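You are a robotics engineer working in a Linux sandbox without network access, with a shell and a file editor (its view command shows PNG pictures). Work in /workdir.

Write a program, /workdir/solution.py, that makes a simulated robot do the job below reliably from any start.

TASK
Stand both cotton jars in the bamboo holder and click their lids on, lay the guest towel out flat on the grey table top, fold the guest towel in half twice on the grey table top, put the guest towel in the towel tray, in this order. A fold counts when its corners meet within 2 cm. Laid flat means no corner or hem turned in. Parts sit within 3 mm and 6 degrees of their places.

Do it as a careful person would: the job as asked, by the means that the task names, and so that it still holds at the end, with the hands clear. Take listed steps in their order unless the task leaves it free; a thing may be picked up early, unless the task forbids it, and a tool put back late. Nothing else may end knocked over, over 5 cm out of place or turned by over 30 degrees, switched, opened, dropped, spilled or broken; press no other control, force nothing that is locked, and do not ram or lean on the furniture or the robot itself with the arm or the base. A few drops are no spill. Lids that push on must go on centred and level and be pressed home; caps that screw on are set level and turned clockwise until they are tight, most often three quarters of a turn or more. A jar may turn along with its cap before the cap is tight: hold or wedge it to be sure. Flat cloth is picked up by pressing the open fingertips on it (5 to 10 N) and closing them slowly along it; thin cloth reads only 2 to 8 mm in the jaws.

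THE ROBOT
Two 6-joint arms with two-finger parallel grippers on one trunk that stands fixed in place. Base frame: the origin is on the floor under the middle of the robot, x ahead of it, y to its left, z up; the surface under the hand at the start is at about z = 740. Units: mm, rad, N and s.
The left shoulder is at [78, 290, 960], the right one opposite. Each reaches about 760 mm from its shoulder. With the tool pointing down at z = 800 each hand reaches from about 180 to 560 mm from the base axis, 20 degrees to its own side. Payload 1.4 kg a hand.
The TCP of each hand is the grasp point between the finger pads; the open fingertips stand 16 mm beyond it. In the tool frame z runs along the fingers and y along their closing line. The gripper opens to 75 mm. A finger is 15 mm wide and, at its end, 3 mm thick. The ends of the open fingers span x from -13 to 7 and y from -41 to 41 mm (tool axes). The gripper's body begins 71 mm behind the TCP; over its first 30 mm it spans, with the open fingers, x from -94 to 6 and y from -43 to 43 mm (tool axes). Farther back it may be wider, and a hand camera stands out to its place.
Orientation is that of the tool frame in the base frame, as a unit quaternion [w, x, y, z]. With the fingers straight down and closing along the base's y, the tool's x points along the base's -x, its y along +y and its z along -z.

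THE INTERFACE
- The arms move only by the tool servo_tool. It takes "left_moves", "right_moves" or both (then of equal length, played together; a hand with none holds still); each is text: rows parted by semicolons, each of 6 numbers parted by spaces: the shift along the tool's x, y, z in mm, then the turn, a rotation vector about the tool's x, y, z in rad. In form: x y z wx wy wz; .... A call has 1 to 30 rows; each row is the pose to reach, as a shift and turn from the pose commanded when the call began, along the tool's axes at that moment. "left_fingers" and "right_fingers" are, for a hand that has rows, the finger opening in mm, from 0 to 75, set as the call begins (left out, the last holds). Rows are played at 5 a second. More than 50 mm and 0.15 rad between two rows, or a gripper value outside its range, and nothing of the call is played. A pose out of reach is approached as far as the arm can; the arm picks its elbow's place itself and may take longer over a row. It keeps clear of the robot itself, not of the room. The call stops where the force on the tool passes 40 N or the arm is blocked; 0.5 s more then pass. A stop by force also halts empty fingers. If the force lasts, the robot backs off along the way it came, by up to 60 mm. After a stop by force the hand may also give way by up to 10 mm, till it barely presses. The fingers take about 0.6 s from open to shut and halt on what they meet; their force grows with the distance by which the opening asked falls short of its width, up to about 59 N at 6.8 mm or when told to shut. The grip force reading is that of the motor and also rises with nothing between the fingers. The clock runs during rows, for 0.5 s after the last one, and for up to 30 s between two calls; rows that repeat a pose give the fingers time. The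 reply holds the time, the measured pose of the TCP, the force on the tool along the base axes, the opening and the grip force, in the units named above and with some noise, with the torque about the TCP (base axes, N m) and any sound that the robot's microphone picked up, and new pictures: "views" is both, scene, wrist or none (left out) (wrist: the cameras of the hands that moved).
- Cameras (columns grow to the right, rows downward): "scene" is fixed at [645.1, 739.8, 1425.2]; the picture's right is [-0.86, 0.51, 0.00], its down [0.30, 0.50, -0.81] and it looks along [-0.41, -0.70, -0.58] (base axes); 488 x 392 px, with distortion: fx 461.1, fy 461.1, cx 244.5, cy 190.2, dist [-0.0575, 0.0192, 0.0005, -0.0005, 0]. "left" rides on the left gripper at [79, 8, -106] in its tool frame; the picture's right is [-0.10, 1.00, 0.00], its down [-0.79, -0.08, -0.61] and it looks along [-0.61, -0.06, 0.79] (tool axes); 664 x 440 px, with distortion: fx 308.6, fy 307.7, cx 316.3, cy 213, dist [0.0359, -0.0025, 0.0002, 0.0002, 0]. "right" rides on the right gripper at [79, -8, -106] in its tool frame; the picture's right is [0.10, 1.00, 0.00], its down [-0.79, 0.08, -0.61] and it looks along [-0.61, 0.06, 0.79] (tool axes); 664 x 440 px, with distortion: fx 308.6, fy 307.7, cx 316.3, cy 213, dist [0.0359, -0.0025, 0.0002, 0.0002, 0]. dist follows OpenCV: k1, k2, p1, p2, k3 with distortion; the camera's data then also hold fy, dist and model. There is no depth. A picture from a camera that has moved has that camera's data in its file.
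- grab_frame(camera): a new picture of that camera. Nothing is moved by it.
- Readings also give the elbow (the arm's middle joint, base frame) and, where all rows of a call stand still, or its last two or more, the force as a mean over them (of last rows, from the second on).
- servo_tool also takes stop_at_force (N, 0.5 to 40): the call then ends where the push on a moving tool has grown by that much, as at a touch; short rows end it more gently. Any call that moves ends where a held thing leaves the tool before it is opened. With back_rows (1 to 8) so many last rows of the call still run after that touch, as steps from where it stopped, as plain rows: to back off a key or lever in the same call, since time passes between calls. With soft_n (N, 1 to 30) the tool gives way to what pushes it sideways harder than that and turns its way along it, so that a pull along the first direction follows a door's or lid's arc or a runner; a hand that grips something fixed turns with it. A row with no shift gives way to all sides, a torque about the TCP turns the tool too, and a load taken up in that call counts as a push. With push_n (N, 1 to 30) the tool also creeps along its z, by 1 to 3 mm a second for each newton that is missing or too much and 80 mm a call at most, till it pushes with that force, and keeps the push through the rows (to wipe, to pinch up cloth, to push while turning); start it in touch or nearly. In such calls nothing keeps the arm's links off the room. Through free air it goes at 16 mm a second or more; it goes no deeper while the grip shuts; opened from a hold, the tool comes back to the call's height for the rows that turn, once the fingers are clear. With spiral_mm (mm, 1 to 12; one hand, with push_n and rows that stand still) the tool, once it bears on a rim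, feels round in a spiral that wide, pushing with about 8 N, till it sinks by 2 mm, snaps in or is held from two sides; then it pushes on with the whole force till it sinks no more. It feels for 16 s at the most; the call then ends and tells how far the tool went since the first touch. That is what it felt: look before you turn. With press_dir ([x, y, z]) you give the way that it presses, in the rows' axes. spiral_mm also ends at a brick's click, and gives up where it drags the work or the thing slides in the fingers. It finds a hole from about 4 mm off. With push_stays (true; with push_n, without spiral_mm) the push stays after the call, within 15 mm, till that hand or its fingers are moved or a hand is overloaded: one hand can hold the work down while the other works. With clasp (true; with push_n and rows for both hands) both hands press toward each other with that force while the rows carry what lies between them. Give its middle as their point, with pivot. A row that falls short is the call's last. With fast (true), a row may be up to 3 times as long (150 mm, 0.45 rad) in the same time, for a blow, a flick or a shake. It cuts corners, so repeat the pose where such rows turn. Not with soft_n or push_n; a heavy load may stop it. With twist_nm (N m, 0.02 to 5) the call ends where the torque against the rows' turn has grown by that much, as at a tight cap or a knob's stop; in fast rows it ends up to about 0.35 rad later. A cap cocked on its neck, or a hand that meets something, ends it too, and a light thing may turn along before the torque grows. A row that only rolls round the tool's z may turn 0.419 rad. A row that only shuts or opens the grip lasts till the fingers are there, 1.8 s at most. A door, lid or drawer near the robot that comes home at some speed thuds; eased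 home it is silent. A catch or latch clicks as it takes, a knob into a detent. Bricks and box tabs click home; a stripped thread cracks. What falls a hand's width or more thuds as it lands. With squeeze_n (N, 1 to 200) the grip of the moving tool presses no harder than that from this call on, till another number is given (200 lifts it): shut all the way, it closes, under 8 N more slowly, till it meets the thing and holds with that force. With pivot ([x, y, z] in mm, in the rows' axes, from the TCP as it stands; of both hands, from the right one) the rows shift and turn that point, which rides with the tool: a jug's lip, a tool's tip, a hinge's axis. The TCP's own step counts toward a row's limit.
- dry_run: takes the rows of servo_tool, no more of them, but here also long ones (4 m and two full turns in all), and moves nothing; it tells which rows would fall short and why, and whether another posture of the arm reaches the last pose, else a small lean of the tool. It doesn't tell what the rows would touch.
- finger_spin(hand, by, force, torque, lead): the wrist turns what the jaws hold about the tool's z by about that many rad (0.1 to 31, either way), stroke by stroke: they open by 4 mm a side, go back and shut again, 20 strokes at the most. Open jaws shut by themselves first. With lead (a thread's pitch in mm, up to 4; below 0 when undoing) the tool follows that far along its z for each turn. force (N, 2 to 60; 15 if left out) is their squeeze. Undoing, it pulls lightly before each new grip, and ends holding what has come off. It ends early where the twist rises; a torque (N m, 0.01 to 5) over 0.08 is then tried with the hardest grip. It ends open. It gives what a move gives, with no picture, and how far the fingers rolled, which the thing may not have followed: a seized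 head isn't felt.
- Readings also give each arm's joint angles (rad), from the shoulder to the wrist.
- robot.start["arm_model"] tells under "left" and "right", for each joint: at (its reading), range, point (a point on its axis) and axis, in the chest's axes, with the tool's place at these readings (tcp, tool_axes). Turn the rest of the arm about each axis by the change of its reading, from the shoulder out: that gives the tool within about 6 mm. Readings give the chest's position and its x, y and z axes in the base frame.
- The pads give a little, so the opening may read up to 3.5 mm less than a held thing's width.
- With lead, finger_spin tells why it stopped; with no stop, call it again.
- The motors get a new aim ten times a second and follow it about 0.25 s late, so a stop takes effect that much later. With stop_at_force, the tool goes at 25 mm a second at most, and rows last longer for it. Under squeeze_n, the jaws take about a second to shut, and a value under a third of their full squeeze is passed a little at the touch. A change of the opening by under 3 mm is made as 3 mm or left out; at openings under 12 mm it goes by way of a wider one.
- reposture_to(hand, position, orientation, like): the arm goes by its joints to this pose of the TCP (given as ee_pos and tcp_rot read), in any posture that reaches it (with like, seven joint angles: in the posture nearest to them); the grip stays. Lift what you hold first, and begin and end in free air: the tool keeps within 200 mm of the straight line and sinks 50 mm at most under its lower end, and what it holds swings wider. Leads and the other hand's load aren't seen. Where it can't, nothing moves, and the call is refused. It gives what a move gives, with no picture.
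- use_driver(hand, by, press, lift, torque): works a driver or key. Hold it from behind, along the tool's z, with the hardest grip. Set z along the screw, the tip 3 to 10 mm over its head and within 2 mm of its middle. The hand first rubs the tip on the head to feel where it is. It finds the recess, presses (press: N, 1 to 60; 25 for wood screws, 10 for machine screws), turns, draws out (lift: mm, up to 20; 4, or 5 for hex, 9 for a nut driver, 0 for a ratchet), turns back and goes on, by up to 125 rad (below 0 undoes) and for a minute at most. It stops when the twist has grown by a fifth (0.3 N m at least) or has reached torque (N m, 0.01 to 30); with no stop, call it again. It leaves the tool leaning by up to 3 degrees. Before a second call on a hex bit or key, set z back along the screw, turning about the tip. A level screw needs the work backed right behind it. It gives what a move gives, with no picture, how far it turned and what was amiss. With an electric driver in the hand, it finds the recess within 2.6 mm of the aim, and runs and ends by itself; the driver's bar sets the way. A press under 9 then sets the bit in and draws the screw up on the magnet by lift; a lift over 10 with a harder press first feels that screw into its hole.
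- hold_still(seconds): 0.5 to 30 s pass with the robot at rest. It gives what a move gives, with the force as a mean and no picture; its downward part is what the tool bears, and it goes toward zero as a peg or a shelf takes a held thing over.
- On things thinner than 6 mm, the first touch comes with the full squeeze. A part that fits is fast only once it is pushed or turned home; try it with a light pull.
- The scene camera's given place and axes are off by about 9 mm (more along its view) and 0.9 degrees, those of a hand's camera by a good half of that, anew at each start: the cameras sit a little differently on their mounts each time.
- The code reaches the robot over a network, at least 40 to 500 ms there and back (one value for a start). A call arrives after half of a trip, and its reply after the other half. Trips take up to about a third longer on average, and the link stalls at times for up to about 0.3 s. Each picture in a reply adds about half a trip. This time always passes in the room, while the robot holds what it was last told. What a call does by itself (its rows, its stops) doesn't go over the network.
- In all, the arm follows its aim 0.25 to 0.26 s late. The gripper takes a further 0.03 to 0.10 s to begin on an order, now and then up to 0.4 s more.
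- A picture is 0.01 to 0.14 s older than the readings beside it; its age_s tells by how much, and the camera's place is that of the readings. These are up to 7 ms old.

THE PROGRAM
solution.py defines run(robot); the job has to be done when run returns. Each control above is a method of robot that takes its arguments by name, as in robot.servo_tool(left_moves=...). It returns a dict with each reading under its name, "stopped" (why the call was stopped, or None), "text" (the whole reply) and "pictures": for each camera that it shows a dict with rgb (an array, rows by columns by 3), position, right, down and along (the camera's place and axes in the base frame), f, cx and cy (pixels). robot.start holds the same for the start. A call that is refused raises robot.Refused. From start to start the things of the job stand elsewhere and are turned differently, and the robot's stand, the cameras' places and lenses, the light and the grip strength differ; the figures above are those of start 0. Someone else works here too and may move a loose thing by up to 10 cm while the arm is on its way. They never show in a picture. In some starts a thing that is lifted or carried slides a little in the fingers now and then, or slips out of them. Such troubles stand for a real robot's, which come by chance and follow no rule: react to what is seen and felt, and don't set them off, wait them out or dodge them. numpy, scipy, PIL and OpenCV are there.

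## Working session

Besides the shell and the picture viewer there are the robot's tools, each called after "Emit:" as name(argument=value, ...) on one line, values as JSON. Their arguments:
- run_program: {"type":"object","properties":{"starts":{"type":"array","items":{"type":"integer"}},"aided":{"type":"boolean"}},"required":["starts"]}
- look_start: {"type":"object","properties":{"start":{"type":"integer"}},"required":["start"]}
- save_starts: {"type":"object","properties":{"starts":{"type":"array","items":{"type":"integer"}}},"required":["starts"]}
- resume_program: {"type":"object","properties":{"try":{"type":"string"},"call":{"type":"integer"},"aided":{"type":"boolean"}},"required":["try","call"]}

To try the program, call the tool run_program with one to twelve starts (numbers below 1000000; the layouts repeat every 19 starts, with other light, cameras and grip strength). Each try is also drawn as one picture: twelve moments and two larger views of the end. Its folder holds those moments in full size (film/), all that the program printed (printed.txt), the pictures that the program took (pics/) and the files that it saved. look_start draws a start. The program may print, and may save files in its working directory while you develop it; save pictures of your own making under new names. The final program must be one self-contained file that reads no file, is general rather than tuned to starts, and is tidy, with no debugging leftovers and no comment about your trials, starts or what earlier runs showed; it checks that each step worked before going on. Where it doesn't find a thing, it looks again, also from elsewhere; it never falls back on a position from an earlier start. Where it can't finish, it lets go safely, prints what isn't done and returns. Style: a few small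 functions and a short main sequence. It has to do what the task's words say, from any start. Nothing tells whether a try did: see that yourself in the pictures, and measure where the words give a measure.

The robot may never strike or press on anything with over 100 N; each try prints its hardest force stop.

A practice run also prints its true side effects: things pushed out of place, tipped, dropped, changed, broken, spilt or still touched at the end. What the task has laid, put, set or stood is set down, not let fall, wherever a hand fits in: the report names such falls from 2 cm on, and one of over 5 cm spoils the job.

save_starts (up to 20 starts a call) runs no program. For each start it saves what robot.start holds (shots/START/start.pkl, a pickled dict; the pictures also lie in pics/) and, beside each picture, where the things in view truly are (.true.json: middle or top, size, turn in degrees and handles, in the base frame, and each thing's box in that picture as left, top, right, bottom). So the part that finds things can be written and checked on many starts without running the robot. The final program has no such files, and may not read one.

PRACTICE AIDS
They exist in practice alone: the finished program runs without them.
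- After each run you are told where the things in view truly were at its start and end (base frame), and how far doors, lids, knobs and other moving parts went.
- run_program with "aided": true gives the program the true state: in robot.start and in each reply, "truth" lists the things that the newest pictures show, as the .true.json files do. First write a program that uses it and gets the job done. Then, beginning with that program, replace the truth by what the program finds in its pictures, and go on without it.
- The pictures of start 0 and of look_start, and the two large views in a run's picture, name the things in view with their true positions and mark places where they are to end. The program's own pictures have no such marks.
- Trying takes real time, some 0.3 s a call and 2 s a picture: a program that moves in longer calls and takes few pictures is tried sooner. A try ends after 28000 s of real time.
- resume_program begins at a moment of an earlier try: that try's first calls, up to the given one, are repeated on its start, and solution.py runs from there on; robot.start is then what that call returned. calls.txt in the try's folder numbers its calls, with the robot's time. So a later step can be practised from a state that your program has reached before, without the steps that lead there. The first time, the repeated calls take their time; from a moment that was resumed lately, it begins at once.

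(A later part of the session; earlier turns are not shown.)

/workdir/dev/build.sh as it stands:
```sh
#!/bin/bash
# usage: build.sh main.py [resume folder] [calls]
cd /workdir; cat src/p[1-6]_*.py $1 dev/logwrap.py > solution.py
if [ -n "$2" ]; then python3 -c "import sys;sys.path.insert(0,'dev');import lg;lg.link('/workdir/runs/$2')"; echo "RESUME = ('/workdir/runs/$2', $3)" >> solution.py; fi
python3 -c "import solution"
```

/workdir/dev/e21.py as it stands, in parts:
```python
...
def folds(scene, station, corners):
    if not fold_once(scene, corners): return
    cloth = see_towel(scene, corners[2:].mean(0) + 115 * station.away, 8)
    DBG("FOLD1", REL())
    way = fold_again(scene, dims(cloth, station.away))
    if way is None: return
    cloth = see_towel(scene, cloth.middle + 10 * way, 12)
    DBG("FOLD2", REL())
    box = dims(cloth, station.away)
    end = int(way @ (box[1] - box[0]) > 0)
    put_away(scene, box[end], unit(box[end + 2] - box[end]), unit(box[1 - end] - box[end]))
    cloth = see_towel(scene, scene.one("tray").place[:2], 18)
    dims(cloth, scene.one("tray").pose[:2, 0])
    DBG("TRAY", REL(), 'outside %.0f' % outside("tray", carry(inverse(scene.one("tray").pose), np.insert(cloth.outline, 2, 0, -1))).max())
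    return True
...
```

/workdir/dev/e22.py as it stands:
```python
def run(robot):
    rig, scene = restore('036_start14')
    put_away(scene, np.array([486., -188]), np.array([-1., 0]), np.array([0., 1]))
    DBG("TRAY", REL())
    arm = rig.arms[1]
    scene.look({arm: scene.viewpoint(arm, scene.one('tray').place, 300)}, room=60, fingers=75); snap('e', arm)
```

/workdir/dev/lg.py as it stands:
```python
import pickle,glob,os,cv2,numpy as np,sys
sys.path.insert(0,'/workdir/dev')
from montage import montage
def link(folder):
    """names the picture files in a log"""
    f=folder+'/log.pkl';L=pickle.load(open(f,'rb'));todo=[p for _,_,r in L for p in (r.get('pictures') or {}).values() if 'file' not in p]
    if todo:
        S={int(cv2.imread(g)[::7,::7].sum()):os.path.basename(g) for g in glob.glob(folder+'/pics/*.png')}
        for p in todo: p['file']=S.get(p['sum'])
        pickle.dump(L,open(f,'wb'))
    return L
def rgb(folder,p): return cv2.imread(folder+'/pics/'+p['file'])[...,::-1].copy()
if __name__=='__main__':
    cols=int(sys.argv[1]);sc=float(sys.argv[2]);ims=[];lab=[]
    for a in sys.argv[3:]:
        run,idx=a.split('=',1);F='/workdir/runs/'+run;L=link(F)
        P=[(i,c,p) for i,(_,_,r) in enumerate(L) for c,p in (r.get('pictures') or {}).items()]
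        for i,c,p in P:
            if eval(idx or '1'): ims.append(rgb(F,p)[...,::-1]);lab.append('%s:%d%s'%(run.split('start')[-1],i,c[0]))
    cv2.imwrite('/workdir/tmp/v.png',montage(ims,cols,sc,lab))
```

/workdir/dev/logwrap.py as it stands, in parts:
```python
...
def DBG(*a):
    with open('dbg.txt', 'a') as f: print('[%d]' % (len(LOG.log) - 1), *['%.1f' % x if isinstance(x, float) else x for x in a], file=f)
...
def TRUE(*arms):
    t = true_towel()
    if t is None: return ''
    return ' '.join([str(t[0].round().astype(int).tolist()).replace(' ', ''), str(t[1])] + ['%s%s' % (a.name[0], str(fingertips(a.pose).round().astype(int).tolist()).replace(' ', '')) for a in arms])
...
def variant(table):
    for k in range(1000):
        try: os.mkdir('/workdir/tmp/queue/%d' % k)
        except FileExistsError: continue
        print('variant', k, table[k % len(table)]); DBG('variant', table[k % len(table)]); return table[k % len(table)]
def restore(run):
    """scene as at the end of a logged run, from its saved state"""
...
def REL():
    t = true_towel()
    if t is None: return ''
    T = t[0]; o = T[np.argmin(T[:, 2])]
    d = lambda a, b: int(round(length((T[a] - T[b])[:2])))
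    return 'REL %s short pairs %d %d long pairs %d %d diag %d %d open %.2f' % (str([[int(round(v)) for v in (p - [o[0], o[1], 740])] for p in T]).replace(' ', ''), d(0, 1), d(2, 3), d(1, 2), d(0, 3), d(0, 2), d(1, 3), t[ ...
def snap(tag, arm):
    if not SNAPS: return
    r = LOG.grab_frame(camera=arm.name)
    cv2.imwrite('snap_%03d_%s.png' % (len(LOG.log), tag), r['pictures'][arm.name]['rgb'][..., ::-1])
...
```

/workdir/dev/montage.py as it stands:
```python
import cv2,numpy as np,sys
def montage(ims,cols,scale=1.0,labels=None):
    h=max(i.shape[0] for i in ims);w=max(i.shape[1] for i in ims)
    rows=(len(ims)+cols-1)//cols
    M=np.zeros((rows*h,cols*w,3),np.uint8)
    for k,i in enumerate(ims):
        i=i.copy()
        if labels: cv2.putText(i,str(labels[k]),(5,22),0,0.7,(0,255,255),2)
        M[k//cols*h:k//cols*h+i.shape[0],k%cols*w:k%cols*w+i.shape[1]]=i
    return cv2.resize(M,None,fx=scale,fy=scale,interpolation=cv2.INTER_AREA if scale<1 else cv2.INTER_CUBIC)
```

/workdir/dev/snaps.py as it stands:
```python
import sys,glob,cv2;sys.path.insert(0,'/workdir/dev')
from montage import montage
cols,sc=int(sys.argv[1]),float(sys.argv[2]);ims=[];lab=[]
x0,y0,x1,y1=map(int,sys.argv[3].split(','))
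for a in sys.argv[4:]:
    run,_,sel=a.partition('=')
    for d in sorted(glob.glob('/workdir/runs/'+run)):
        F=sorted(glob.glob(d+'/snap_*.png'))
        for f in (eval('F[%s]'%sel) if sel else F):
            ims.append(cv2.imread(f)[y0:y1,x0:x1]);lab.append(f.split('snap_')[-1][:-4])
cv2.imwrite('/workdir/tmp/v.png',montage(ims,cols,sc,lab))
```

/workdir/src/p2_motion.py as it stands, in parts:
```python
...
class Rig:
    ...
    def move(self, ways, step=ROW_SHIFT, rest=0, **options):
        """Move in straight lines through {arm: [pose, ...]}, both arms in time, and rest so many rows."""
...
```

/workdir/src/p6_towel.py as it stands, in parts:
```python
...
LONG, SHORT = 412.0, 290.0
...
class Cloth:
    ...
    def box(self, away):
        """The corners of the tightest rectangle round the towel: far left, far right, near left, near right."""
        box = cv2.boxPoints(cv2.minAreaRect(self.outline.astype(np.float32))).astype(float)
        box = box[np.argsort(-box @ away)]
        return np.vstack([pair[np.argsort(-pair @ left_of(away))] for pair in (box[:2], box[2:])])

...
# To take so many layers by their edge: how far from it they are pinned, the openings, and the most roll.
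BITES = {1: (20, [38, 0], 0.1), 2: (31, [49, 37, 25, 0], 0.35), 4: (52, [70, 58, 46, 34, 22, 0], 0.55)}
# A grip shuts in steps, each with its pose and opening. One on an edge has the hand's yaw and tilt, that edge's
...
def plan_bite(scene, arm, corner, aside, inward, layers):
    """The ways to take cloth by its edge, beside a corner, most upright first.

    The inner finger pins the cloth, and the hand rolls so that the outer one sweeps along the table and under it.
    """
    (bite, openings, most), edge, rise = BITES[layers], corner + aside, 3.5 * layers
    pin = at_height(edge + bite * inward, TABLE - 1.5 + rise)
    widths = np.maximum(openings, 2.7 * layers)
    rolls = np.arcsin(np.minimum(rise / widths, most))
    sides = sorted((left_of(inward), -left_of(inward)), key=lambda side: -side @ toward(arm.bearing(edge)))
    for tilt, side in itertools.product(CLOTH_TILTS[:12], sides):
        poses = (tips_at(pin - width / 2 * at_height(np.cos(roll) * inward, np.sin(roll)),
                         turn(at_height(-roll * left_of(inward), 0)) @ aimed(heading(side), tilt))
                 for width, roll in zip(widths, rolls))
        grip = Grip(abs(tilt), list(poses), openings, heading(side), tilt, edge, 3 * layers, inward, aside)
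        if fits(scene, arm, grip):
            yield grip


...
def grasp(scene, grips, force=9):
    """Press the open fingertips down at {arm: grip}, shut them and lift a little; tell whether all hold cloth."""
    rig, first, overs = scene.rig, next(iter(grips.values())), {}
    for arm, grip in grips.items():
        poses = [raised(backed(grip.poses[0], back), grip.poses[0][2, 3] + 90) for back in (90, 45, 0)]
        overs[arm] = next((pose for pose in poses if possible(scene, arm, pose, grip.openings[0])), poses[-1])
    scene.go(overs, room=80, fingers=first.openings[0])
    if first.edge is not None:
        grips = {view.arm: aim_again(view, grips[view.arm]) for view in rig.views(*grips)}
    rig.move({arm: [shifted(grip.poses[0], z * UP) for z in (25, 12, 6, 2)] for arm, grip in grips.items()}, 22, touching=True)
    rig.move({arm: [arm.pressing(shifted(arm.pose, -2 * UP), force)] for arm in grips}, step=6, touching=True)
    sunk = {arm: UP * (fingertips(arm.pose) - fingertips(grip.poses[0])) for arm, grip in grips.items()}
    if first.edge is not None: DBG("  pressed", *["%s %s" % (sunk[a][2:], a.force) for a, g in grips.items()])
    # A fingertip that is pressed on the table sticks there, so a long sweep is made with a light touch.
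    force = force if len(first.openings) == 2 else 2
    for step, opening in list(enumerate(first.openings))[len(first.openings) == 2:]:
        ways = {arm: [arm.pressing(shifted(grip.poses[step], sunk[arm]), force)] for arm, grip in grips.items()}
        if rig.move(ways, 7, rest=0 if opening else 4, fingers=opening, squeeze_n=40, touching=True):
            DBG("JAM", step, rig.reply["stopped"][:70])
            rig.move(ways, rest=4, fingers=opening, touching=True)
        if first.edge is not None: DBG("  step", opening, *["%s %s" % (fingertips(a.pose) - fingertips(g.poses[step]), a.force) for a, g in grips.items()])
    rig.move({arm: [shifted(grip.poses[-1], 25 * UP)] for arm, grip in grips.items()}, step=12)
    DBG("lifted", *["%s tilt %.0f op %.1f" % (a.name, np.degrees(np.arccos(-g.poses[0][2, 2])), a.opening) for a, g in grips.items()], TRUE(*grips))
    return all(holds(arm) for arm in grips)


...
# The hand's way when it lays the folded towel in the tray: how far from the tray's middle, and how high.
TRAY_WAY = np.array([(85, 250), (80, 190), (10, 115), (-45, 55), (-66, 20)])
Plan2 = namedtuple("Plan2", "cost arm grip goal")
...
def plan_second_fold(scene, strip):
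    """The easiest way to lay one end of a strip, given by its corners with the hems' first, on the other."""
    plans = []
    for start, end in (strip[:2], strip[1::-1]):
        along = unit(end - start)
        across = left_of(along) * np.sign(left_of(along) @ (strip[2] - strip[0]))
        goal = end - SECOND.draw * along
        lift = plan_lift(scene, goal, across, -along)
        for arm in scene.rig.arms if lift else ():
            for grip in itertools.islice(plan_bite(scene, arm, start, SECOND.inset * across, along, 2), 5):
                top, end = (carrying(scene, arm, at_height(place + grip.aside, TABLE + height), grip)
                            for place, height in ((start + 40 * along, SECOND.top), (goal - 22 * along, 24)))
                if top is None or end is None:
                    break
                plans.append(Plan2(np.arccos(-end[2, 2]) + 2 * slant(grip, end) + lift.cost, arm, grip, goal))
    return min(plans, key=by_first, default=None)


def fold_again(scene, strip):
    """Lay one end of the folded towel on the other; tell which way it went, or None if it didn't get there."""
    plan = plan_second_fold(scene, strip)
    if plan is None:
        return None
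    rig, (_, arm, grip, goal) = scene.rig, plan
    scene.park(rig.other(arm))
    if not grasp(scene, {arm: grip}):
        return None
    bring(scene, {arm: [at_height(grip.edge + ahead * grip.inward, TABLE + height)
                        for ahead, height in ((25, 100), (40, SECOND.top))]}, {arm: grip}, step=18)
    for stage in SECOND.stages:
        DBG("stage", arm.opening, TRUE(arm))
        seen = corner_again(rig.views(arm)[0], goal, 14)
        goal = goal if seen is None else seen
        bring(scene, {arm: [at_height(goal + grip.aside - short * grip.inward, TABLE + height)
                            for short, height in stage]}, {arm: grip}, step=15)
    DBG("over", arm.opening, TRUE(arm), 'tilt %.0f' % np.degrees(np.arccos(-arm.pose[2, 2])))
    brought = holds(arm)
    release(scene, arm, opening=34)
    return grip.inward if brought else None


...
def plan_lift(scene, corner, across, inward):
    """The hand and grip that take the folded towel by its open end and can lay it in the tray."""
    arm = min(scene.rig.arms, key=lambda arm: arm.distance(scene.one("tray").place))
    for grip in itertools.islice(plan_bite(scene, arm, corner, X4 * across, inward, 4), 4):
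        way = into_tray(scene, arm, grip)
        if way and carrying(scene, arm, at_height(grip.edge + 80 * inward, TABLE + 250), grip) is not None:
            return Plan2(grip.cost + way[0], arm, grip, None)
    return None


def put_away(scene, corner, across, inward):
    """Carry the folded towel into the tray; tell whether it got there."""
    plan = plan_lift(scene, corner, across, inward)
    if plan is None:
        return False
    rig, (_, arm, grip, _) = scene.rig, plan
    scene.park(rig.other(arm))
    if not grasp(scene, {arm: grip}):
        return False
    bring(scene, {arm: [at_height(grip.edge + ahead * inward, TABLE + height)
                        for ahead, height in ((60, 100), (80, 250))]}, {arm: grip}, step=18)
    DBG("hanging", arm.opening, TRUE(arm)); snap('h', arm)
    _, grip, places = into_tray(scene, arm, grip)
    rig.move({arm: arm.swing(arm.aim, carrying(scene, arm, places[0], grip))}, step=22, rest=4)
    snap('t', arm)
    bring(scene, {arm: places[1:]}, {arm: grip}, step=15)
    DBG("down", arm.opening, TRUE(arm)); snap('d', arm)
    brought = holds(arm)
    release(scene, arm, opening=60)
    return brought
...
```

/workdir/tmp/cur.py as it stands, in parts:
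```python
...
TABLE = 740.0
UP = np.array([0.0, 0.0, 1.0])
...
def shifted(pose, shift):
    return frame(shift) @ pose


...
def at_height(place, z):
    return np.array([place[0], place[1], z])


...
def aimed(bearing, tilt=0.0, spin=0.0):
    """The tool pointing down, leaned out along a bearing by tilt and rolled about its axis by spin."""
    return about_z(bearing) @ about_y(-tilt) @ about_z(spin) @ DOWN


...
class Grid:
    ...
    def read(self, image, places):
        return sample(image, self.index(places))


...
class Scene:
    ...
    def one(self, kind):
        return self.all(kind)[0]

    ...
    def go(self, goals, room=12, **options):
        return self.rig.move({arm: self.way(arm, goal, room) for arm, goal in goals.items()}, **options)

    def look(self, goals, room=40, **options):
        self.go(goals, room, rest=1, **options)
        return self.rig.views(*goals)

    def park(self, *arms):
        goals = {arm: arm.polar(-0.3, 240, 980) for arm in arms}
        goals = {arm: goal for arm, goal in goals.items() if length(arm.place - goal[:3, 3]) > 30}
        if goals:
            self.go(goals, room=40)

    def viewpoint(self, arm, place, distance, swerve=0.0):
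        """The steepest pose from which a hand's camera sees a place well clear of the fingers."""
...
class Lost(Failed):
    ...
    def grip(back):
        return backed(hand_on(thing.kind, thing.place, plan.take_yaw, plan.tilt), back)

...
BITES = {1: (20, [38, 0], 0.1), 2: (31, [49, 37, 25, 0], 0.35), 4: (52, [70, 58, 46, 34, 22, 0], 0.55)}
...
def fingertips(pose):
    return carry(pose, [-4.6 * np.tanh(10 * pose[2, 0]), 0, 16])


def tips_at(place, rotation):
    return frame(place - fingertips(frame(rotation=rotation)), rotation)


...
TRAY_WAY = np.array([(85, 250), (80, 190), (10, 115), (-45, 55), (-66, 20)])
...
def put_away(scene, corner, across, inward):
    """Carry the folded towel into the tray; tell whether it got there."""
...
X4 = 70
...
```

```bash
cd /workdir; cat runs/047_start14/dbg.txt; python3 dev/snaps.py 3 0.8 0,0,664,440 047_start14
```

```text
[0] variant {'x': 95, 'bite': (48, [66, 54, 42, 30, 0], 0.55), 'way': [(0, 0), (5, 30), (25, 70), (70, 125), (85, 160)]}
[3] aim right [ 0.  20.4] corner [ 348.4 -188. ]
[5]   pressed [1.9] [-0.3  2.  14.9]
[6]   step 66 [ 0.9 -1.4  2.9] [-1.8 -1.7  5.9]
[7]   step 54 [-2.9 -2.3  2.6] [-3.1 -1.1  9.8]
[8]   step 42 [-4.7 -3.1  2.6] [-1.8  3.3 10.1]
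[9]   step 30 [-6.5 -3.4  3. ] [-5.1  3.9 15.6]
[10]   step 0 [-0.2 -2.4  2.5] [-3.3 -4.3  5.8]
[11] lifted right tilt 12 op 9.2 [[492,-190,754],[484,-185,762],[492,-179,743],[487,-187,749]] 0.24 r[391,-95,772]
[13] hanging 9.2 [[464,-167,797],[492,-165,809],[451,-157,767],[453,-164,796]] 0.13 r[454,-94,906]
[14] [-0.  1.] slack [np.float64(-0.32), np.float64(-0.29), np.float64(-0.2), np.float64(-0.17), np.float64(-0.16)] [128, 128, 83, 43, 13]
[14] [ 0. -1.] slack [np.float64(0.59), np.float64(0.64), np.float64(0.7), np.float64(0.72), np.float64(0.73)] [138, 111, 83, 43, 13]
[17] down 8.4 [[306,-498,758],[306,-533,755],[310,-503,751],[318,-482,753]] 0.2 r[371,-443,764]
[24] released [[307,-509,756],[313,-547,749],[312,-515,750],[318,-491,753]] 0.22
[24] TRAY REL [[-5,38,16],[0,0,9],[0,32,10],[6,56,13]] short pairs 38 25 long pairs 32 21 diag 8 56 open 0.22
```

View /workdir/tmp/v.png

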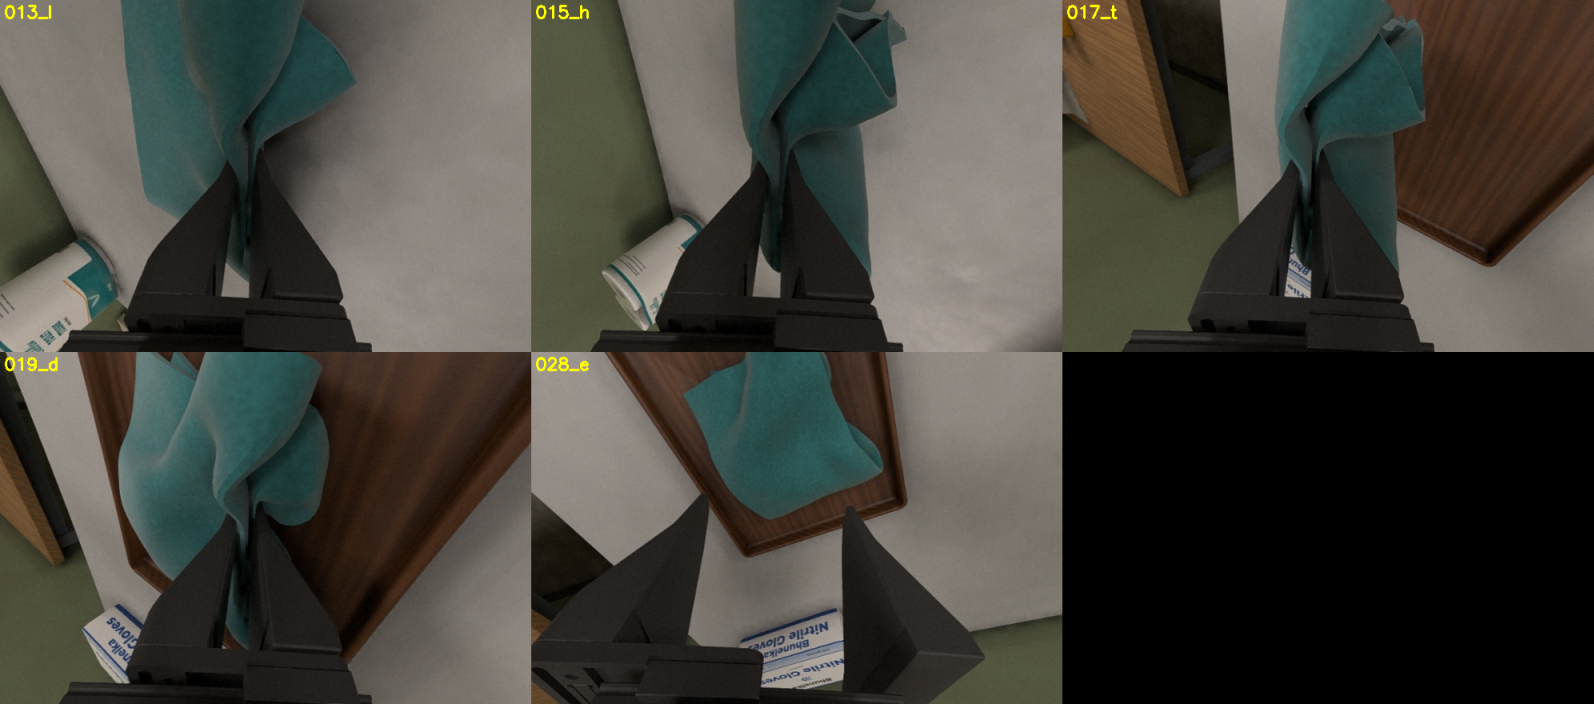

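```bash
cd /workdir; cat > dev/e24.py <<'E'
def run(robot):
    rig, scene = restore('036_start14')
    arm = rig.arms[1]; scene.park(rig.arms[0])
    for name, place, top in (('stack', (410, -130), 34), ('bare', (410, -225), 10)):
        pose = tips_at(at_height(place, TABLE + top), aimed(0, 0.1))
        scene.go({arm: shifted(pose, 30 * UP)}, room=60, fingers=0)
        rig.move({arm: [pose]}, step=10)
        rows = []
        for k in range(1, 15 if name == 'stack' else 9):
            rig.move({arm: [shifted(pose, -3 * k * UP)]}, touching=True)
            rows.append((top - 3 * k, fingertips(arm.pose)[2] - TABLE, arm.force[2]))
        DBG(name, np.array(rows).T)
        rig.move({arm: [shifted(pose, 40 * UP)]}, touching=True)
E
rm -rf tmp/queue; mkdir tmp/queue; dev/build.sh dev/e24.py
```

```text
(no output)
```

Emit:
resume_program(try="042_start14", call=191, aided=false)

```text
start 14: the program ran to its end; ended at 494 s after 29 calls; force stops 0; side effects: none; picture: runs/048_start14/film.png
truly, at the start (base frame, mm): bamboo holder middle [449.0, 291.0, 750.0], turned 106.0 degrees; cotton bud jar middle [249.0, 228.0, 775.0], turned -94.0 degrees; cotton pad jar middle [694.0, 150.0, 775.0], turned 37.0 degrees; bamboo lid middle [290.0, 355.0, 754.0], turned 132.0 degrees; bamboo lid middle [275.0, 103.0, 754.0], turned 80.0 degrees; guest towel middle [484.0, -90.0, 759.0], its own corners [[427.0, -85.0, 743.0], [477.0, -197.0, 743.0], [632.0, -8.0, 743.0], [369.0, -44.0, 761.0]], 32% lying open; tray top [388.0, -475.0, 746.0], turned -90.0 degrees; towel tray middle [388.0, -475.0, 752.0], turned -90.0 degrees
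truly, at the end (base frame, mm): bamboo holder middle [449.0, 291.0, 750.0], turned 107.0 degrees; cotton bud jar middle [461.0, 250.0, 783.0], turned -80.0 degrees; cotton pad jar middle [436.0, 333.0, 783.0], turned 56.0 degrees; bamboo lid middle [461.0, 250.0, 826.0], turned 110.0 degrees; bamboo lid middle [436.0, 333.0, 826.0], turned 129.0 degrees; guest towel middle [438.0, -84.0, 752.0], its own corners [[494.0, -196.0, 754.0], [485.0, -192.0, 762.0], [494.0, -185.0, 743.0], [489.0, -192.0, 749.0]], 27% lying open; grey table top top [538.0, -100.0, 740.0], turned -90.0 degrees; tray top [388.0, -475.0, 746.0], turned -90.0 degrees; towel tray middle [388.0, -475.0, 752.0], turned -90.0 degrees
calls 30 clock 494.2 real 56
```

```bash
cd /workdir; cat runs/048_start14/dbg.txt
```

```text
[17] stack [[31.  28.  25.  22.  19.  16.  13.  10.   7.   4.   1.  -2.  -5.  -8. ]
 [31.4 28.4 25.8 23.1 20.1 16.3 15.1 12.7 10.9  9.6  8.4  7.3  6.5  5.2]
 [ 1.1  1.9  2.1  1.5  1.9  2.9  3.9  5.5  8.9 11.9 16.9 19.5 26.1 29.1]]
[28] bare [[  7.    4.    1.   -2.   -5.   -8.  -11.  -14. ]
 [  7.    4.    2.4   0.3  -0.6  -1.   -1.6  -2.4]
 [  1.7   1.6   2.3   4.3  10.9  16.1  22.7  27.6]]
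```

```bash
cd /workdir; python3 - <<'E'
s=open('src/p6_towel.py').read()
s=s.replace("4: (52, [70, 58, 46, 34, 22, 0], 0.55)","4: (58, [75, 62, 49, 36, 23, 0], 0.5)").replace("corner + aside, 3.5 * layers","corner + aside, 0.5 + 2.8 * layers")
s=s.replace("force = force if len(first.openings) == 2 else 2","force = force if len(first.openings) == 2 else 7").replace("X4 = 70","X4 = 65")
s=s.replace("list(enumerate(first.openings))[len(first.openings) == 2:]","list(enumerate(first.openings))[1:]")
s=s.replace("""for a, g in grips.items()])
    rig.move({arm: [shifted(grip.poses[-1], 25""","""for a, g in grips.items()])
        if len(first.openings) > 4: snap('w%d' % opening, *grips)
    rig.move({arm: [shifted(grip.poses[-1], 25""")
open('src/p6_towel.py','w').write(s)
E
rm -rf tmp/queue; mkdir tmp/queue; dev/build.sh dev/e22.py
```

```text
(no output)
```

Emit:
resume_program(try="042_start14", call=191, aided=true)

```text
start 14: the program ran to its end; ended at 507 s after 27 calls; force stops 0; side effects: none; picture: runs/049_start14/film.png
truly, at the start (base frame, mm): bamboo holder middle [449.0, 291.0, 750.0], turned 106.0 degrees; cotton bud jar middle [249.0, 228.0, 775.0], turned -94.0 degrees; cotton pad jar middle [694.0, 150.0, 775.0], turned 37.0 degrees; bamboo lid middle [290.0, 355.0, 754.0], turned 132.0 degrees; bamboo lid middle [275.0, 103.0, 754.0], turned 80.0 degrees; guest towel middle [484.0, -90.0, 759.0], its own corners [[427.0, -85.0, 743.0], [477.0, -197.0, 743.0], [632.0, -8.0, 743.0], [369.0, -44.0, 761.0]], 32% lying open; tray top [388.0, -475.0, 746.0], turned -90.0 degrees; towel tray middle [388.0, -475.0, 752.0], turned -90.0 degrees
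truly, at the end (base frame, mm): bamboo holder middle [449.0, 291.0, 750.0], turned 107.0 degrees; cotton bud jar middle [461.0, 250.0, 783.0], turned -80.0 degrees; cotton pad jar middle [436.0, 333.0, 783.0], turned 56.0 degrees; bamboo lid middle [461.0, 250.0, 826.0], turned 110.0 degrees; bamboo lid middle [436.0, 333.0, 826.0], turned 129.0 degrees; guest towel middle [390.0, -478.0, 763.0], its own corners [[476.0, -410.0, 781.0], [481.0, -430.0, 784.0], [474.0, -413.0, 760.0], [462.0, -419.0, 766.0]], 24% lying open; grey table top top [538.0, -100.0, 740.0], turned -90.0 degrees; tray top [388.0, -475.0, 746.0], turned -90.0 degrees; towel tray middle [388.0, -475.0, 752.0], turned -90.0 degrees; box of nitrile gloves middle [788.0, -600.0, 773.0], turned -84.0 degrees
calls 28 clock None real 128
```

```bash
cd /workdir; cat runs/049_start14/dbg.txt; python3 dev/snaps.py 3 0.7 0,0,664,440 049_start14
```

```text
[3] aim right [-5.5  1.9] corner [ 491.5 -186.1]
[5]   pressed [1.9] [ 0.8 -2.1  5. ]
[6]   step 62 [1.4 0.8 1.7] [ 0.5 -0.9  5.2]
[8]   step 49 [1.3 0.7 1.8] [-2.3 -0.5  4.3]
[10]   step 36 [0.2 0.4 1.8] [2.1 0.  4.5]
[12]   step 23 [-0.  -2.6  1.6] [-2.9 -4.3  8.1]
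[14]   step 0 [-0.7  1.2  2.6] [ 2.3 -1.   5.9]
[16] lifted right tilt 9 op 10.7 [[475,-156,775],[473,-150,793],[463,-162,770],[467,-148,766]] 0.23 r[427,-131,773]
[17] hanging 10.5 [[476,-123,1003],[467,-117,1020],[442,-146,993],[469,-124,995]] 0.1 r[422,-108,987]
[21] down 10.3 [[458,-416,778],[446,-422,795],[474,-439,781],[459,-421,769]] 0.22 r[441,-470,764]
[24] released [[469,-407,781],[474,-427,784],[467,-410,760],[455,-416,766]] 0.24
[24] TRAY REL [[2,3,41],[7,-17,44],[0,0,20],[-12,-6,26]] short pairs 21 13 long pairs 18 17 diag 4 22 open 0.24
```

View /workdir/tmp/v.png

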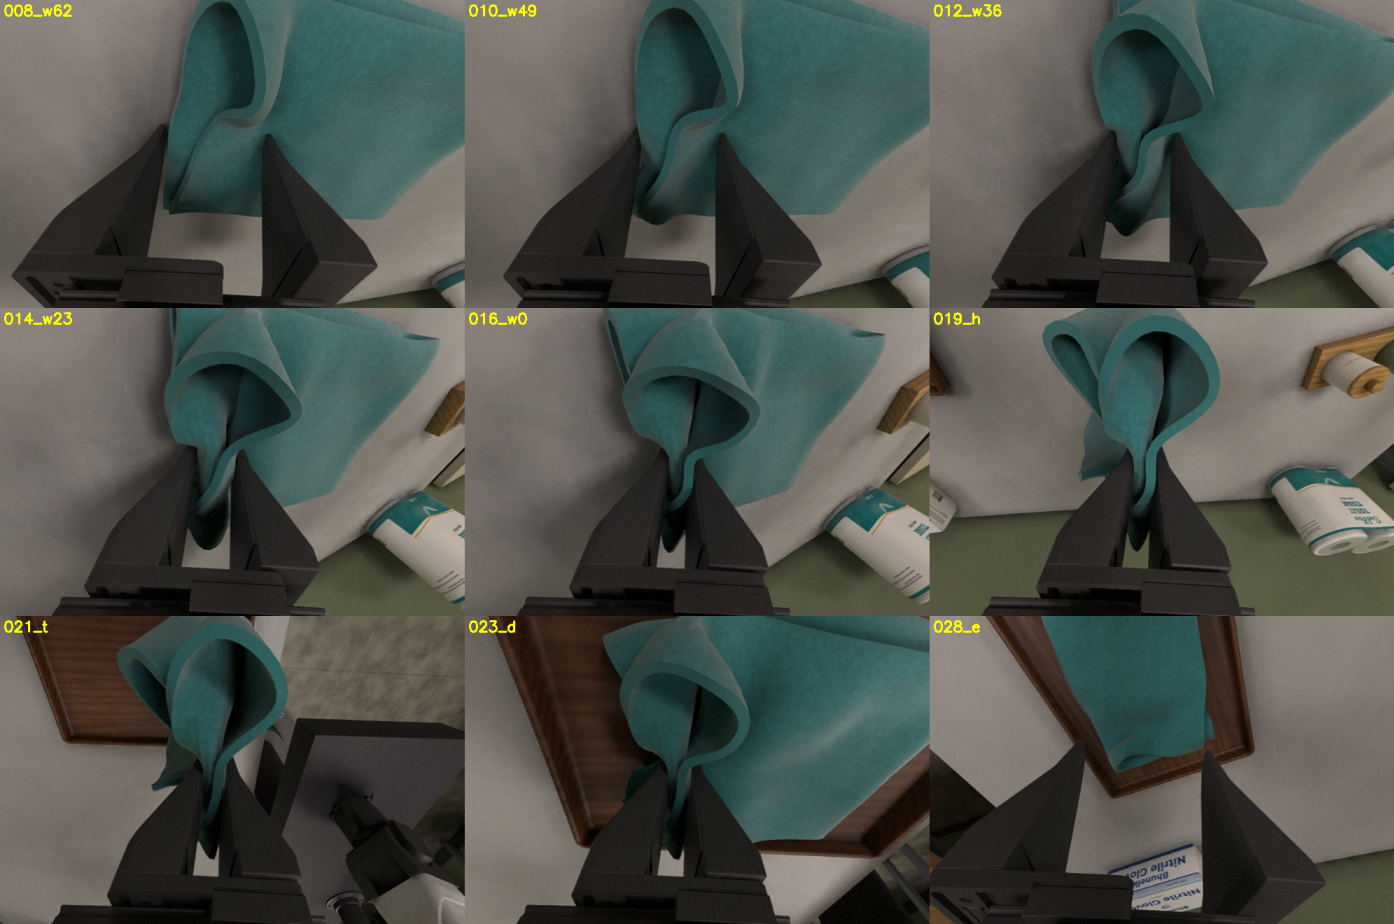

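```bash
cd /workdir; tail -n 16 runs/039_start14/dbg.txt | cut -c1-220; ls runs/039_start14; python3 dev/lg.py 3 0.6 '039_start14=i>24'
```

```text
[27] again right [483.5 149. ] (array([  0.6, -23.9]), np.float64(0.9))
[28] over 4.2 [[480,125,753],[474,126,743],[456,91,775],[455,98,789]] 0.26 r[431,98,764]
[30] released [[481,123,749],[475,124,743],[460,108,769],[462,135,753]] 0.26
[32] seen 2 views [[481,123,749],[475,124,743],[460,108,769],[462,135,753]] 0.26
[32] FOLD2 REL [[6,-1,9],[0,0,3],[-15,-16,29],[-13,11,13]] short pairs 6 27 long pairs 22 22 diag 26 17 open 0.26
[33] f2 [[481,123,749],[475,124,743],[460,108,769],[462,135,753]] 0.26
[33] packet [[323.0, 129.0], [479.0, 134.0], [331.0, -85.0], [486.0, -79.0]] share 0.26
[36] aim right [-8.7 -0.2] corner [487.3 -79.5]
[38] pressed [-1.7 -0.2 -0.3] fz 13.9 [[481,123,749],[475,124,743],[460,108,769],[462,135,753]] 0.26
[40] lifted right tilt 14 op 12.4 [[481,127,749],[474,128,743],[461,111,766],[464,136,754]] 0.25 r[413,-45,760]
[41] hanging 12.4 [[512,75,851],[503,68,835],[525,98,910],[507,93,849]] 0.1 r[400,119,1006]
[44] down 9.9 [[395,-545,755],[389,-538,749],[367,-544,763],[419,-529,752]] 0.18 r[320,-471,763]
[46] released [[411,-543,755],[405,-535,749],[384,-542,766],[435,-526,752]] 0.21
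[48] seen 2 views [[411,-543,755],[405,-535,749],[384,-542,766],[435,-526,752]] 0.21
[48] TRAY REL [[6,-8,15],[0,0,9],[-21,-7,26],[31,9,12]] short pairs 10 54 long pairs 22 30 diag 27 32 open 0.21
[49] tr [[411,-543,755],[405,-535,749],[384,-542,766],[435,-526,752]] 0.21
calls.txt
dbg.txt
film
film.png
log.pkl
pics
printed.txt
snap_018_f1.png
snap_033_f2.png
snap_049_tr.png
solution.py
state.pkl
top_002.png
top_017.png
top_032.png
top_048.png
```

View /workdir/tmp/v.png

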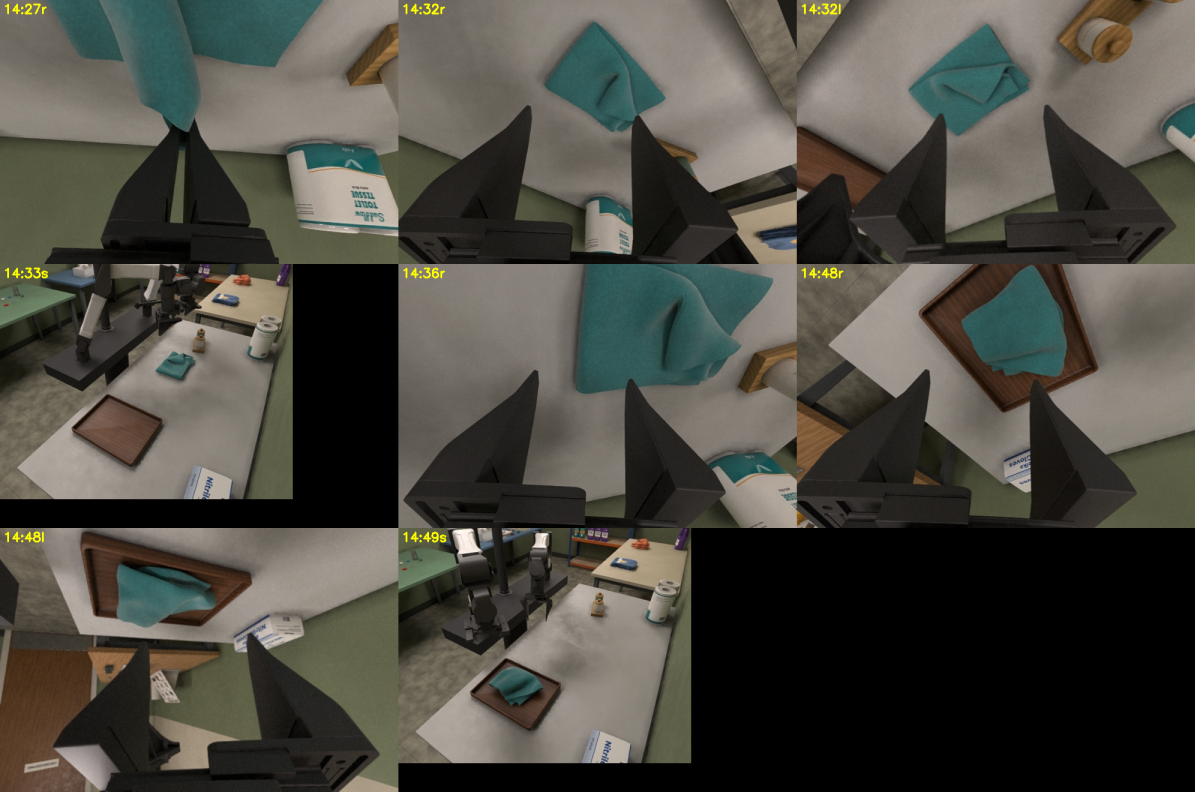

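```bash
cd /workdir; cat > dev/e25.py <<'E'
def run(robot):
    global TRAY_WAY, X4
    rig, scene = restore('036_start14')
    V = variant(VARIANTS); BITES[4] = V['bite']; TRAY_WAY = np.array(V['way']); X4 = V['x']
    put_away(scene, np.array([486., 20]), np.array([-1., 0]), np.array([0., -1]))
    DBG("TRAY", REL())
    arm = rig.arms[1]
    scene.look({arm: scene.viewpoint(arm, scene.one('tray').place, 300)}, room=60, fingers=75); snap('e', arm)
BASE = dict(x=75, bite=(45, [62, 49, 36, 23, 0], 0.5), way=[(125, 250), (120, 195), (45, 140), (-30, 60), (-75, 22)])
VARIANTS = [BASE]
E
rm -rf tmp/queue; mkdir tmp/queue; dev/build.sh dev/e25.py
```

```text
(no output)
```

Emit:
resume_program(try="042_start14", call=191, aided=true)

```text
start 14: the program ran to its end; ended at 511 s after 27 calls; force stops 0; side effects: none; picture: runs/050_start14/film.png
truly, at the start (base frame, mm): bamboo holder middle [449.0, 291.0, 750.0], turned 106.0 degrees; cotton bud jar middle [249.0, 228.0, 775.0], turned -94.0 degrees; cotton pad jar middle [694.0, 150.0, 775.0], turned 37.0 degrees; bamboo lid middle [290.0, 355.0, 754.0], turned 132.0 degrees; bamboo lid middle [275.0, 103.0, 754.0], turned 80.0 degrees; guest towel middle [484.0, -90.0, 759.0], its own corners [[427.0, -85.0, 743.0], [477.0, -197.0, 743.0], [632.0, -8.0, 743.0], [369.0, -44.0, 761.0]], 32% lying open; tray top [388.0, -475.0, 746.0], turned -90.0 degrees; towel tray middle [388.0, -475.0, 752.0], turned -90.0 degrees
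truly, at the end (base frame, mm): bamboo holder middle [449.0, 291.0, 750.0], turned 107.0 degrees; cotton bud jar middle [461.0, 250.0, 783.0], turned -80.0 degrees; cotton pad jar middle [436.0, 333.0, 783.0], turned 56.0 degrees; bamboo lid middle [461.0, 250.0, 826.0], turned 110.0 degrees; bamboo lid middle [436.0, 333.0, 826.0], turned 129.0 degrees; guest towel middle [382.0, -460.0, 759.0], its own corners [[275.0, -523.0, 759.0], [279.0, -521.0, 769.0], [293.0, -532.0, 749.0], [282.0, -522.0, 754.0]], 26% lying open; grey table top top [538.0, -100.0, 740.0], turned -90.0 degrees; tray top [388.0, -475.0, 746.0], turned -90.0 degrees; towel tray middle [388.0, -475.0, 752.0], turned -90.0 degrees; box of nitrile gloves middle [788.0, -600.0, 773.0], turned -84.0 degrees
variant 0 {'x': 75, 'bite': (45, [62, 49, 36, 23, 0], 0.5), 'way': [(125, 250), (120, 195), (45, 140), (-30, 60), (-75, 22)]}
calls 28 clock None real 140
```

```bash
cd /workdir; cat runs/050_start14/dbg.txt; python3 dev/snaps.py 4 0.6 0,0,664,440 050_start14
```

```text
[0] variant {'x': 75, 'bite': (45, [62, 49, 36, 23, 0], 0.5), 'way': [(125, 250), (120, 195), (45, 140), (-30, 60), (-75, 22)]}
[3] aim right [-42.6  -1.5] corner [528.6  21.5]
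[5]   pressed [0.1] [4.7 4.8 9.2]
[6]   step 49 [-0.6 -0.4 -0.5] [-4.7 -4.2  8.4]
[8]   step 36 [-0.   1.4 -0.6] [-5.3 -3.9  8.3]
[10] JAM 3 stopped in row 3 (right hand): the held thing left the tool; the comma
[11]   step 23 [-5.2 -5.9 -1.1] [ 1.4  3.4 10. ]
[13]   step 0 [-9.1 -9.9 -1.9] [0.9 1.1 7.3]
[15] lifted right tilt 21 op 9.2 [[490,-192,754],[480,-187,762],[489,-182,743],[484,-189,749]] 0.23 r[440,-32,768]
[16] hanging 9.2 [[461,-75,813],[457,-86,827],[470,-57,816],[463,-69,811]] 0.08 r[411,-61,988]
[21] down 9.2 [[283,-527,759],[287,-525,769],[302,-535,749],[290,-525,754]] 0.23 r[451,-475,763]
[24] released [[268,-520,759],[272,-518,769],[287,-529,749],[275,-519,754]] 0.26
[24] TRAY REL [[-18,9,19],[-14,11,29],[0,0,9],[-11,10,14]] short pairs 4 15 long pairs 18 7 diag 20 3 open 0.26
```

View /workdir/tmp/v.png

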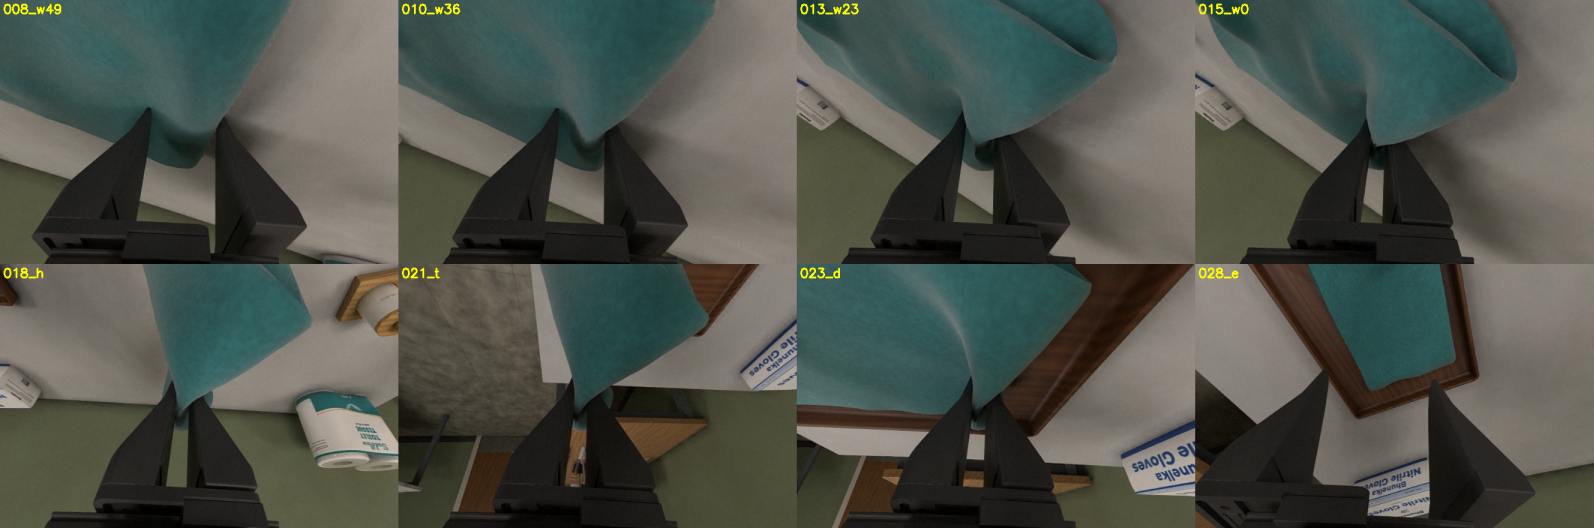

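```bash
cd /workdir; python3 - <<'E'
s=open('src/p6_towel.py').read()
s=s.replace("2: (31, [49, 37, 25, 0], 0.35), 4: (58, [75, 62, 49, 36, 23, 0], 0.5)","2: (35, [52, 39, 26, 0], 0.3), 4: (45, [64, 0], 0.2)")
s=s.replace("TRAY_WAY = np.array([(85, 250), (80, 190), (10, 115), (-45, 55), (-66, 20)])","TRAY_WAY = np.array([(125, 250), (120, 195), (45, 140), (-30, 60), (-75, 22)])")
s=s.replace("lift = plan_lift(scene, goal, across, -along)","lift = plan_lift(scene, goal - LONG / 2 * along, across, along)")
s=s.replace("X4 * across","72 * across").replace("X4 = 65\n","").replace("by its open end and","by its spine and")
s=s.replace("        if len(first.openings) > 4: snap('w%d' % opening, *grips)\n","")
s=s.replace('''        DBG("stage", arm.opening, TRUE(arm))
''','''        DBG("stage", arm.opening, TRUE(arm)); snap('s', arm)
''').replace("    snap('t', arm)\n","")
open('src/p6_towel.py','w').write(s)
s=open('dev/e21.py').read()
s=s.replace("end = int(way @ (box[1] - box[0]) > 0)","end = int(way @ (box[1] - box[0]) < 0)")
open('dev/e21.py','w').write(s)
E
rm -rf tmp/queue; mkdir tmp/queue; dev/build.sh dev/e21.py
```

```text
(no output)
```

Emit:
resume_program(try="036_start14", call=163, aided=true)

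```text
start 14: the program ran to its end; ended at 517 s after 54 calls; force stops 0; side effects: none; picture: runs/051_start14/film.png
truly, at the start (base frame, mm): bamboo holder middle [449.0, 291.0, 750.0], turned 106.0 degrees; cotton bud jar middle [249.0, 228.0, 775.0], turned -94.0 degrees; cotton pad jar middle [694.0, 150.0, 775.0], turned 37.0 degrees; bamboo lid middle [290.0, 355.0, 754.0], turned 132.0 degrees; bamboo lid middle [275.0, 103.0, 754.0], turned 80.0 degrees; guest towel middle [484.0, -90.0, 759.0], its own corners [[427.0, -85.0, 743.0], [477.0, -197.0, 743.0], [632.0, -8.0, 743.0], [369.0, -44.0, 761.0]], 32% lying open; tray top [388.0, -475.0, 746.0], turned -90.0 degrees; towel tray middle [388.0, -475.0, 752.0], turned -90.0 degrees
truly, at the end (base frame, mm): bamboo holder middle [449.0, 291.0, 750.0], turned 107.0 degrees; cotton bud jar middle [461.0, 250.0, 783.0], turned -80.0 degrees; cotton pad jar middle [436.0, 333.0, 783.0], turned 56.0 degrees; bamboo lid middle [461.0, 250.0, 826.0], turned 110.0 degrees; bamboo lid middle [436.0, 333.0, 826.0], turned 129.0 degrees; guest towel middle [409.0, -478.0, 757.0], its own corners [[510.0, -561.0, 753.0], [500.0, -559.0, 749.0], [477.0, -555.0, 762.0], [522.0, -533.0, 751.0]], 27% lying open; grey table top top [538.0, -100.0, 740.0], turned -90.0 degrees; tray top [388.0, -475.0, 746.0], turned -90.0 degrees; towel tray middle [388.0, -475.0, 752.0], turned -90.0 degrees
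calls 55 clock 517.1 real 264
```

```bash
cd /workdir; cat runs/051_start14/dbg.txt | cut -c1-170; python3 dev/snaps.py 4 0.6 0,0,664,440 051_start14
```

```text
[2] aim left [ 3. -0.] corner [274. 138.]
[2] aim right [3. 2.] corner [ 277. -275.]
[4]   pressed [2.8] [-3.6  1.3  4. ] [3.4] [-0.8  3.8 14.2]
[5]   step 0 [-0.7 -0.6  3.5] [-1.8  0.4  5.1] [-6.6 -2.5  4.6] [-4.   3.2 20.1]
[6] lifted left tilt 5 op 3.6 right tilt 5 op 2.5 [[296,134,768],[551,141,745],[567,-274,747],[295,-276,768]] 0.95 l[295,124,767] r[297,-263,766]
[7] stage [[282,137,905],[445,151,745],[471,-258,748],[278,-276,907]] 0.65 l[279,125,905] r[277,-264,904]
[8] again left [469.1 133.1] (array([-22.8,  14.2]), np.float64(1.8))
[8] again right [ 471.  -277.3] (array([ 5.6, 18.2]), np.float64(2.1))
[9] stage [[390,152,802],[446,151,745],[465,-257,748],[433,-252,805]] 0.51 l[389,141,801] r[434,-240,800]
[10] again left [446.3 147.2] (array([-0.2,  1.2]), np.float64(1.2))
[10] again right [ 476.6 -259.1] (array([-10.9,  -0.6]), np.float64(1.9))
[11] over [[420,155,757],[450,147,748],[470,-256,742],[456,-249,761]] 0.5 l[418,145,756] r[456,-237,755]
[13] released [[445,164,757],[449,150,746],[468,-257,743],[471,-245,762]] 0.52
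[18] seen 3 views [[445,164,757],[449,150,746],[468,-257,743],[471,-245,762]] 0.52
[18] FOLD1 REL [[-22,421,17],[-18,407,6],[0,0,3],[3,12,22]] short pairs 15 12 long pairs 407 410 diag 422 396 open 0.52
[18] box [[451.0, 169.0], [477.0, -268.0], [295.0, 160.0], [321.0, -278.0]] [438.4 156.2] fill 0.89
[21] aim right [-5.2  9.9] corner [ 481.9 -258.2]
[23]   pressed [2.4] [ 0.2 -0.5  4.3]
[24]   step 39 [ 0.1 -2.6  1.8] [-2.  -0.9  3.9]
[25]   step 26 [-0.3 -3.6  1.8] [-0.4 -0.4  5.4]
[26]   step 0 [-1.2 -1.9  2. ] [4.1 0.3 4.9]
[27] lifted right tilt 7 op 6.9 [[447,163,754],[449,149,746],[458,-248,764],[470,-233,776]] 0.5 r[411,-231,767]
[28] stage 4.6 [[459,39,751],[461,28,745],[455,-240,976],[464,-226,981]] 0.34 r[405,-233,971]
[30] again right [456.9  77.5] (array([  1.3, -39.9]), np.float64(3.3))
[31] stage 4.6 [[459,39,751],[461,28,745],[446,-40,829],[451,-26,838]] 0.27 r[394,-43,826]
[33] again right [458.1  37.6] None
[34] over 4.6 [[458,48,755],[461,37,743],[439,17,776],[443,34,780]] 0.27 r[388,10,766] tilt 0
[36] released [[459,48,747],[461,37,743],[443,29,765],[446,52,758]] 0.28
[38] seen 2 views [[459,48,747],[461,37,743],[443,29,765],[446,52,758]] 0.28
[38] FOLD2 REL [[-1,11,7],[0,0,3],[-18,-8,25],[-14,15,18]] short pairs 11 23 long pairs 20 14 diag 25 21 open 0.28
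[38] box [[460.0, 50.0], [478.0, -167.0], [304.0, 37.0], [322.0, -179.0]] [217.2 156.5] fill 0.92
[41] aim right [2.5 2.2] corner [ 475.6 -164.6]
[43]   pressed [1.3] [-2.4 -1.   7.2]
[44]   step 0 [-2.6 -2.2 -0.3] [-1.  -3.6  6.5]
[45] lifted right tilt 11 op 11.1 [[459,48,747],[461,37,743],[444,28,764],[446,51,758]] 0.25 r[399,-132,772]
[46] hanging 8.2 [[497,-88,804],[491,-100,796],[495,-82,856],[481,-78,803]] 0.09 r[399,-96,988]
[49] down 8.0 [[494,-557,753],[483,-555,749],[461,-551,762],[505,-529,751]] 0.25 r[312,-472,762]
[52] released [[504,-558,753],[494,-556,749],[471,-552,762],[516,-529,751]] 0.27
[54] seen 2 views [[504,-558,753],[494,-556,749],[471,-552,762],[516,-529,751]] 0.27
[54] box [[307.0, -386.0], [522.0, -406.0], [292.0, -545.0], [508.0, -564.0]] [216.3 159. ] fill 0.91
[54] TRAY REL [[10,-2,13],[0,0,9],[-23,4,22],[22,26,11]] short pairs 10 50 long pairs 23 30 diag 34 34 open 0.27 outside -5
```

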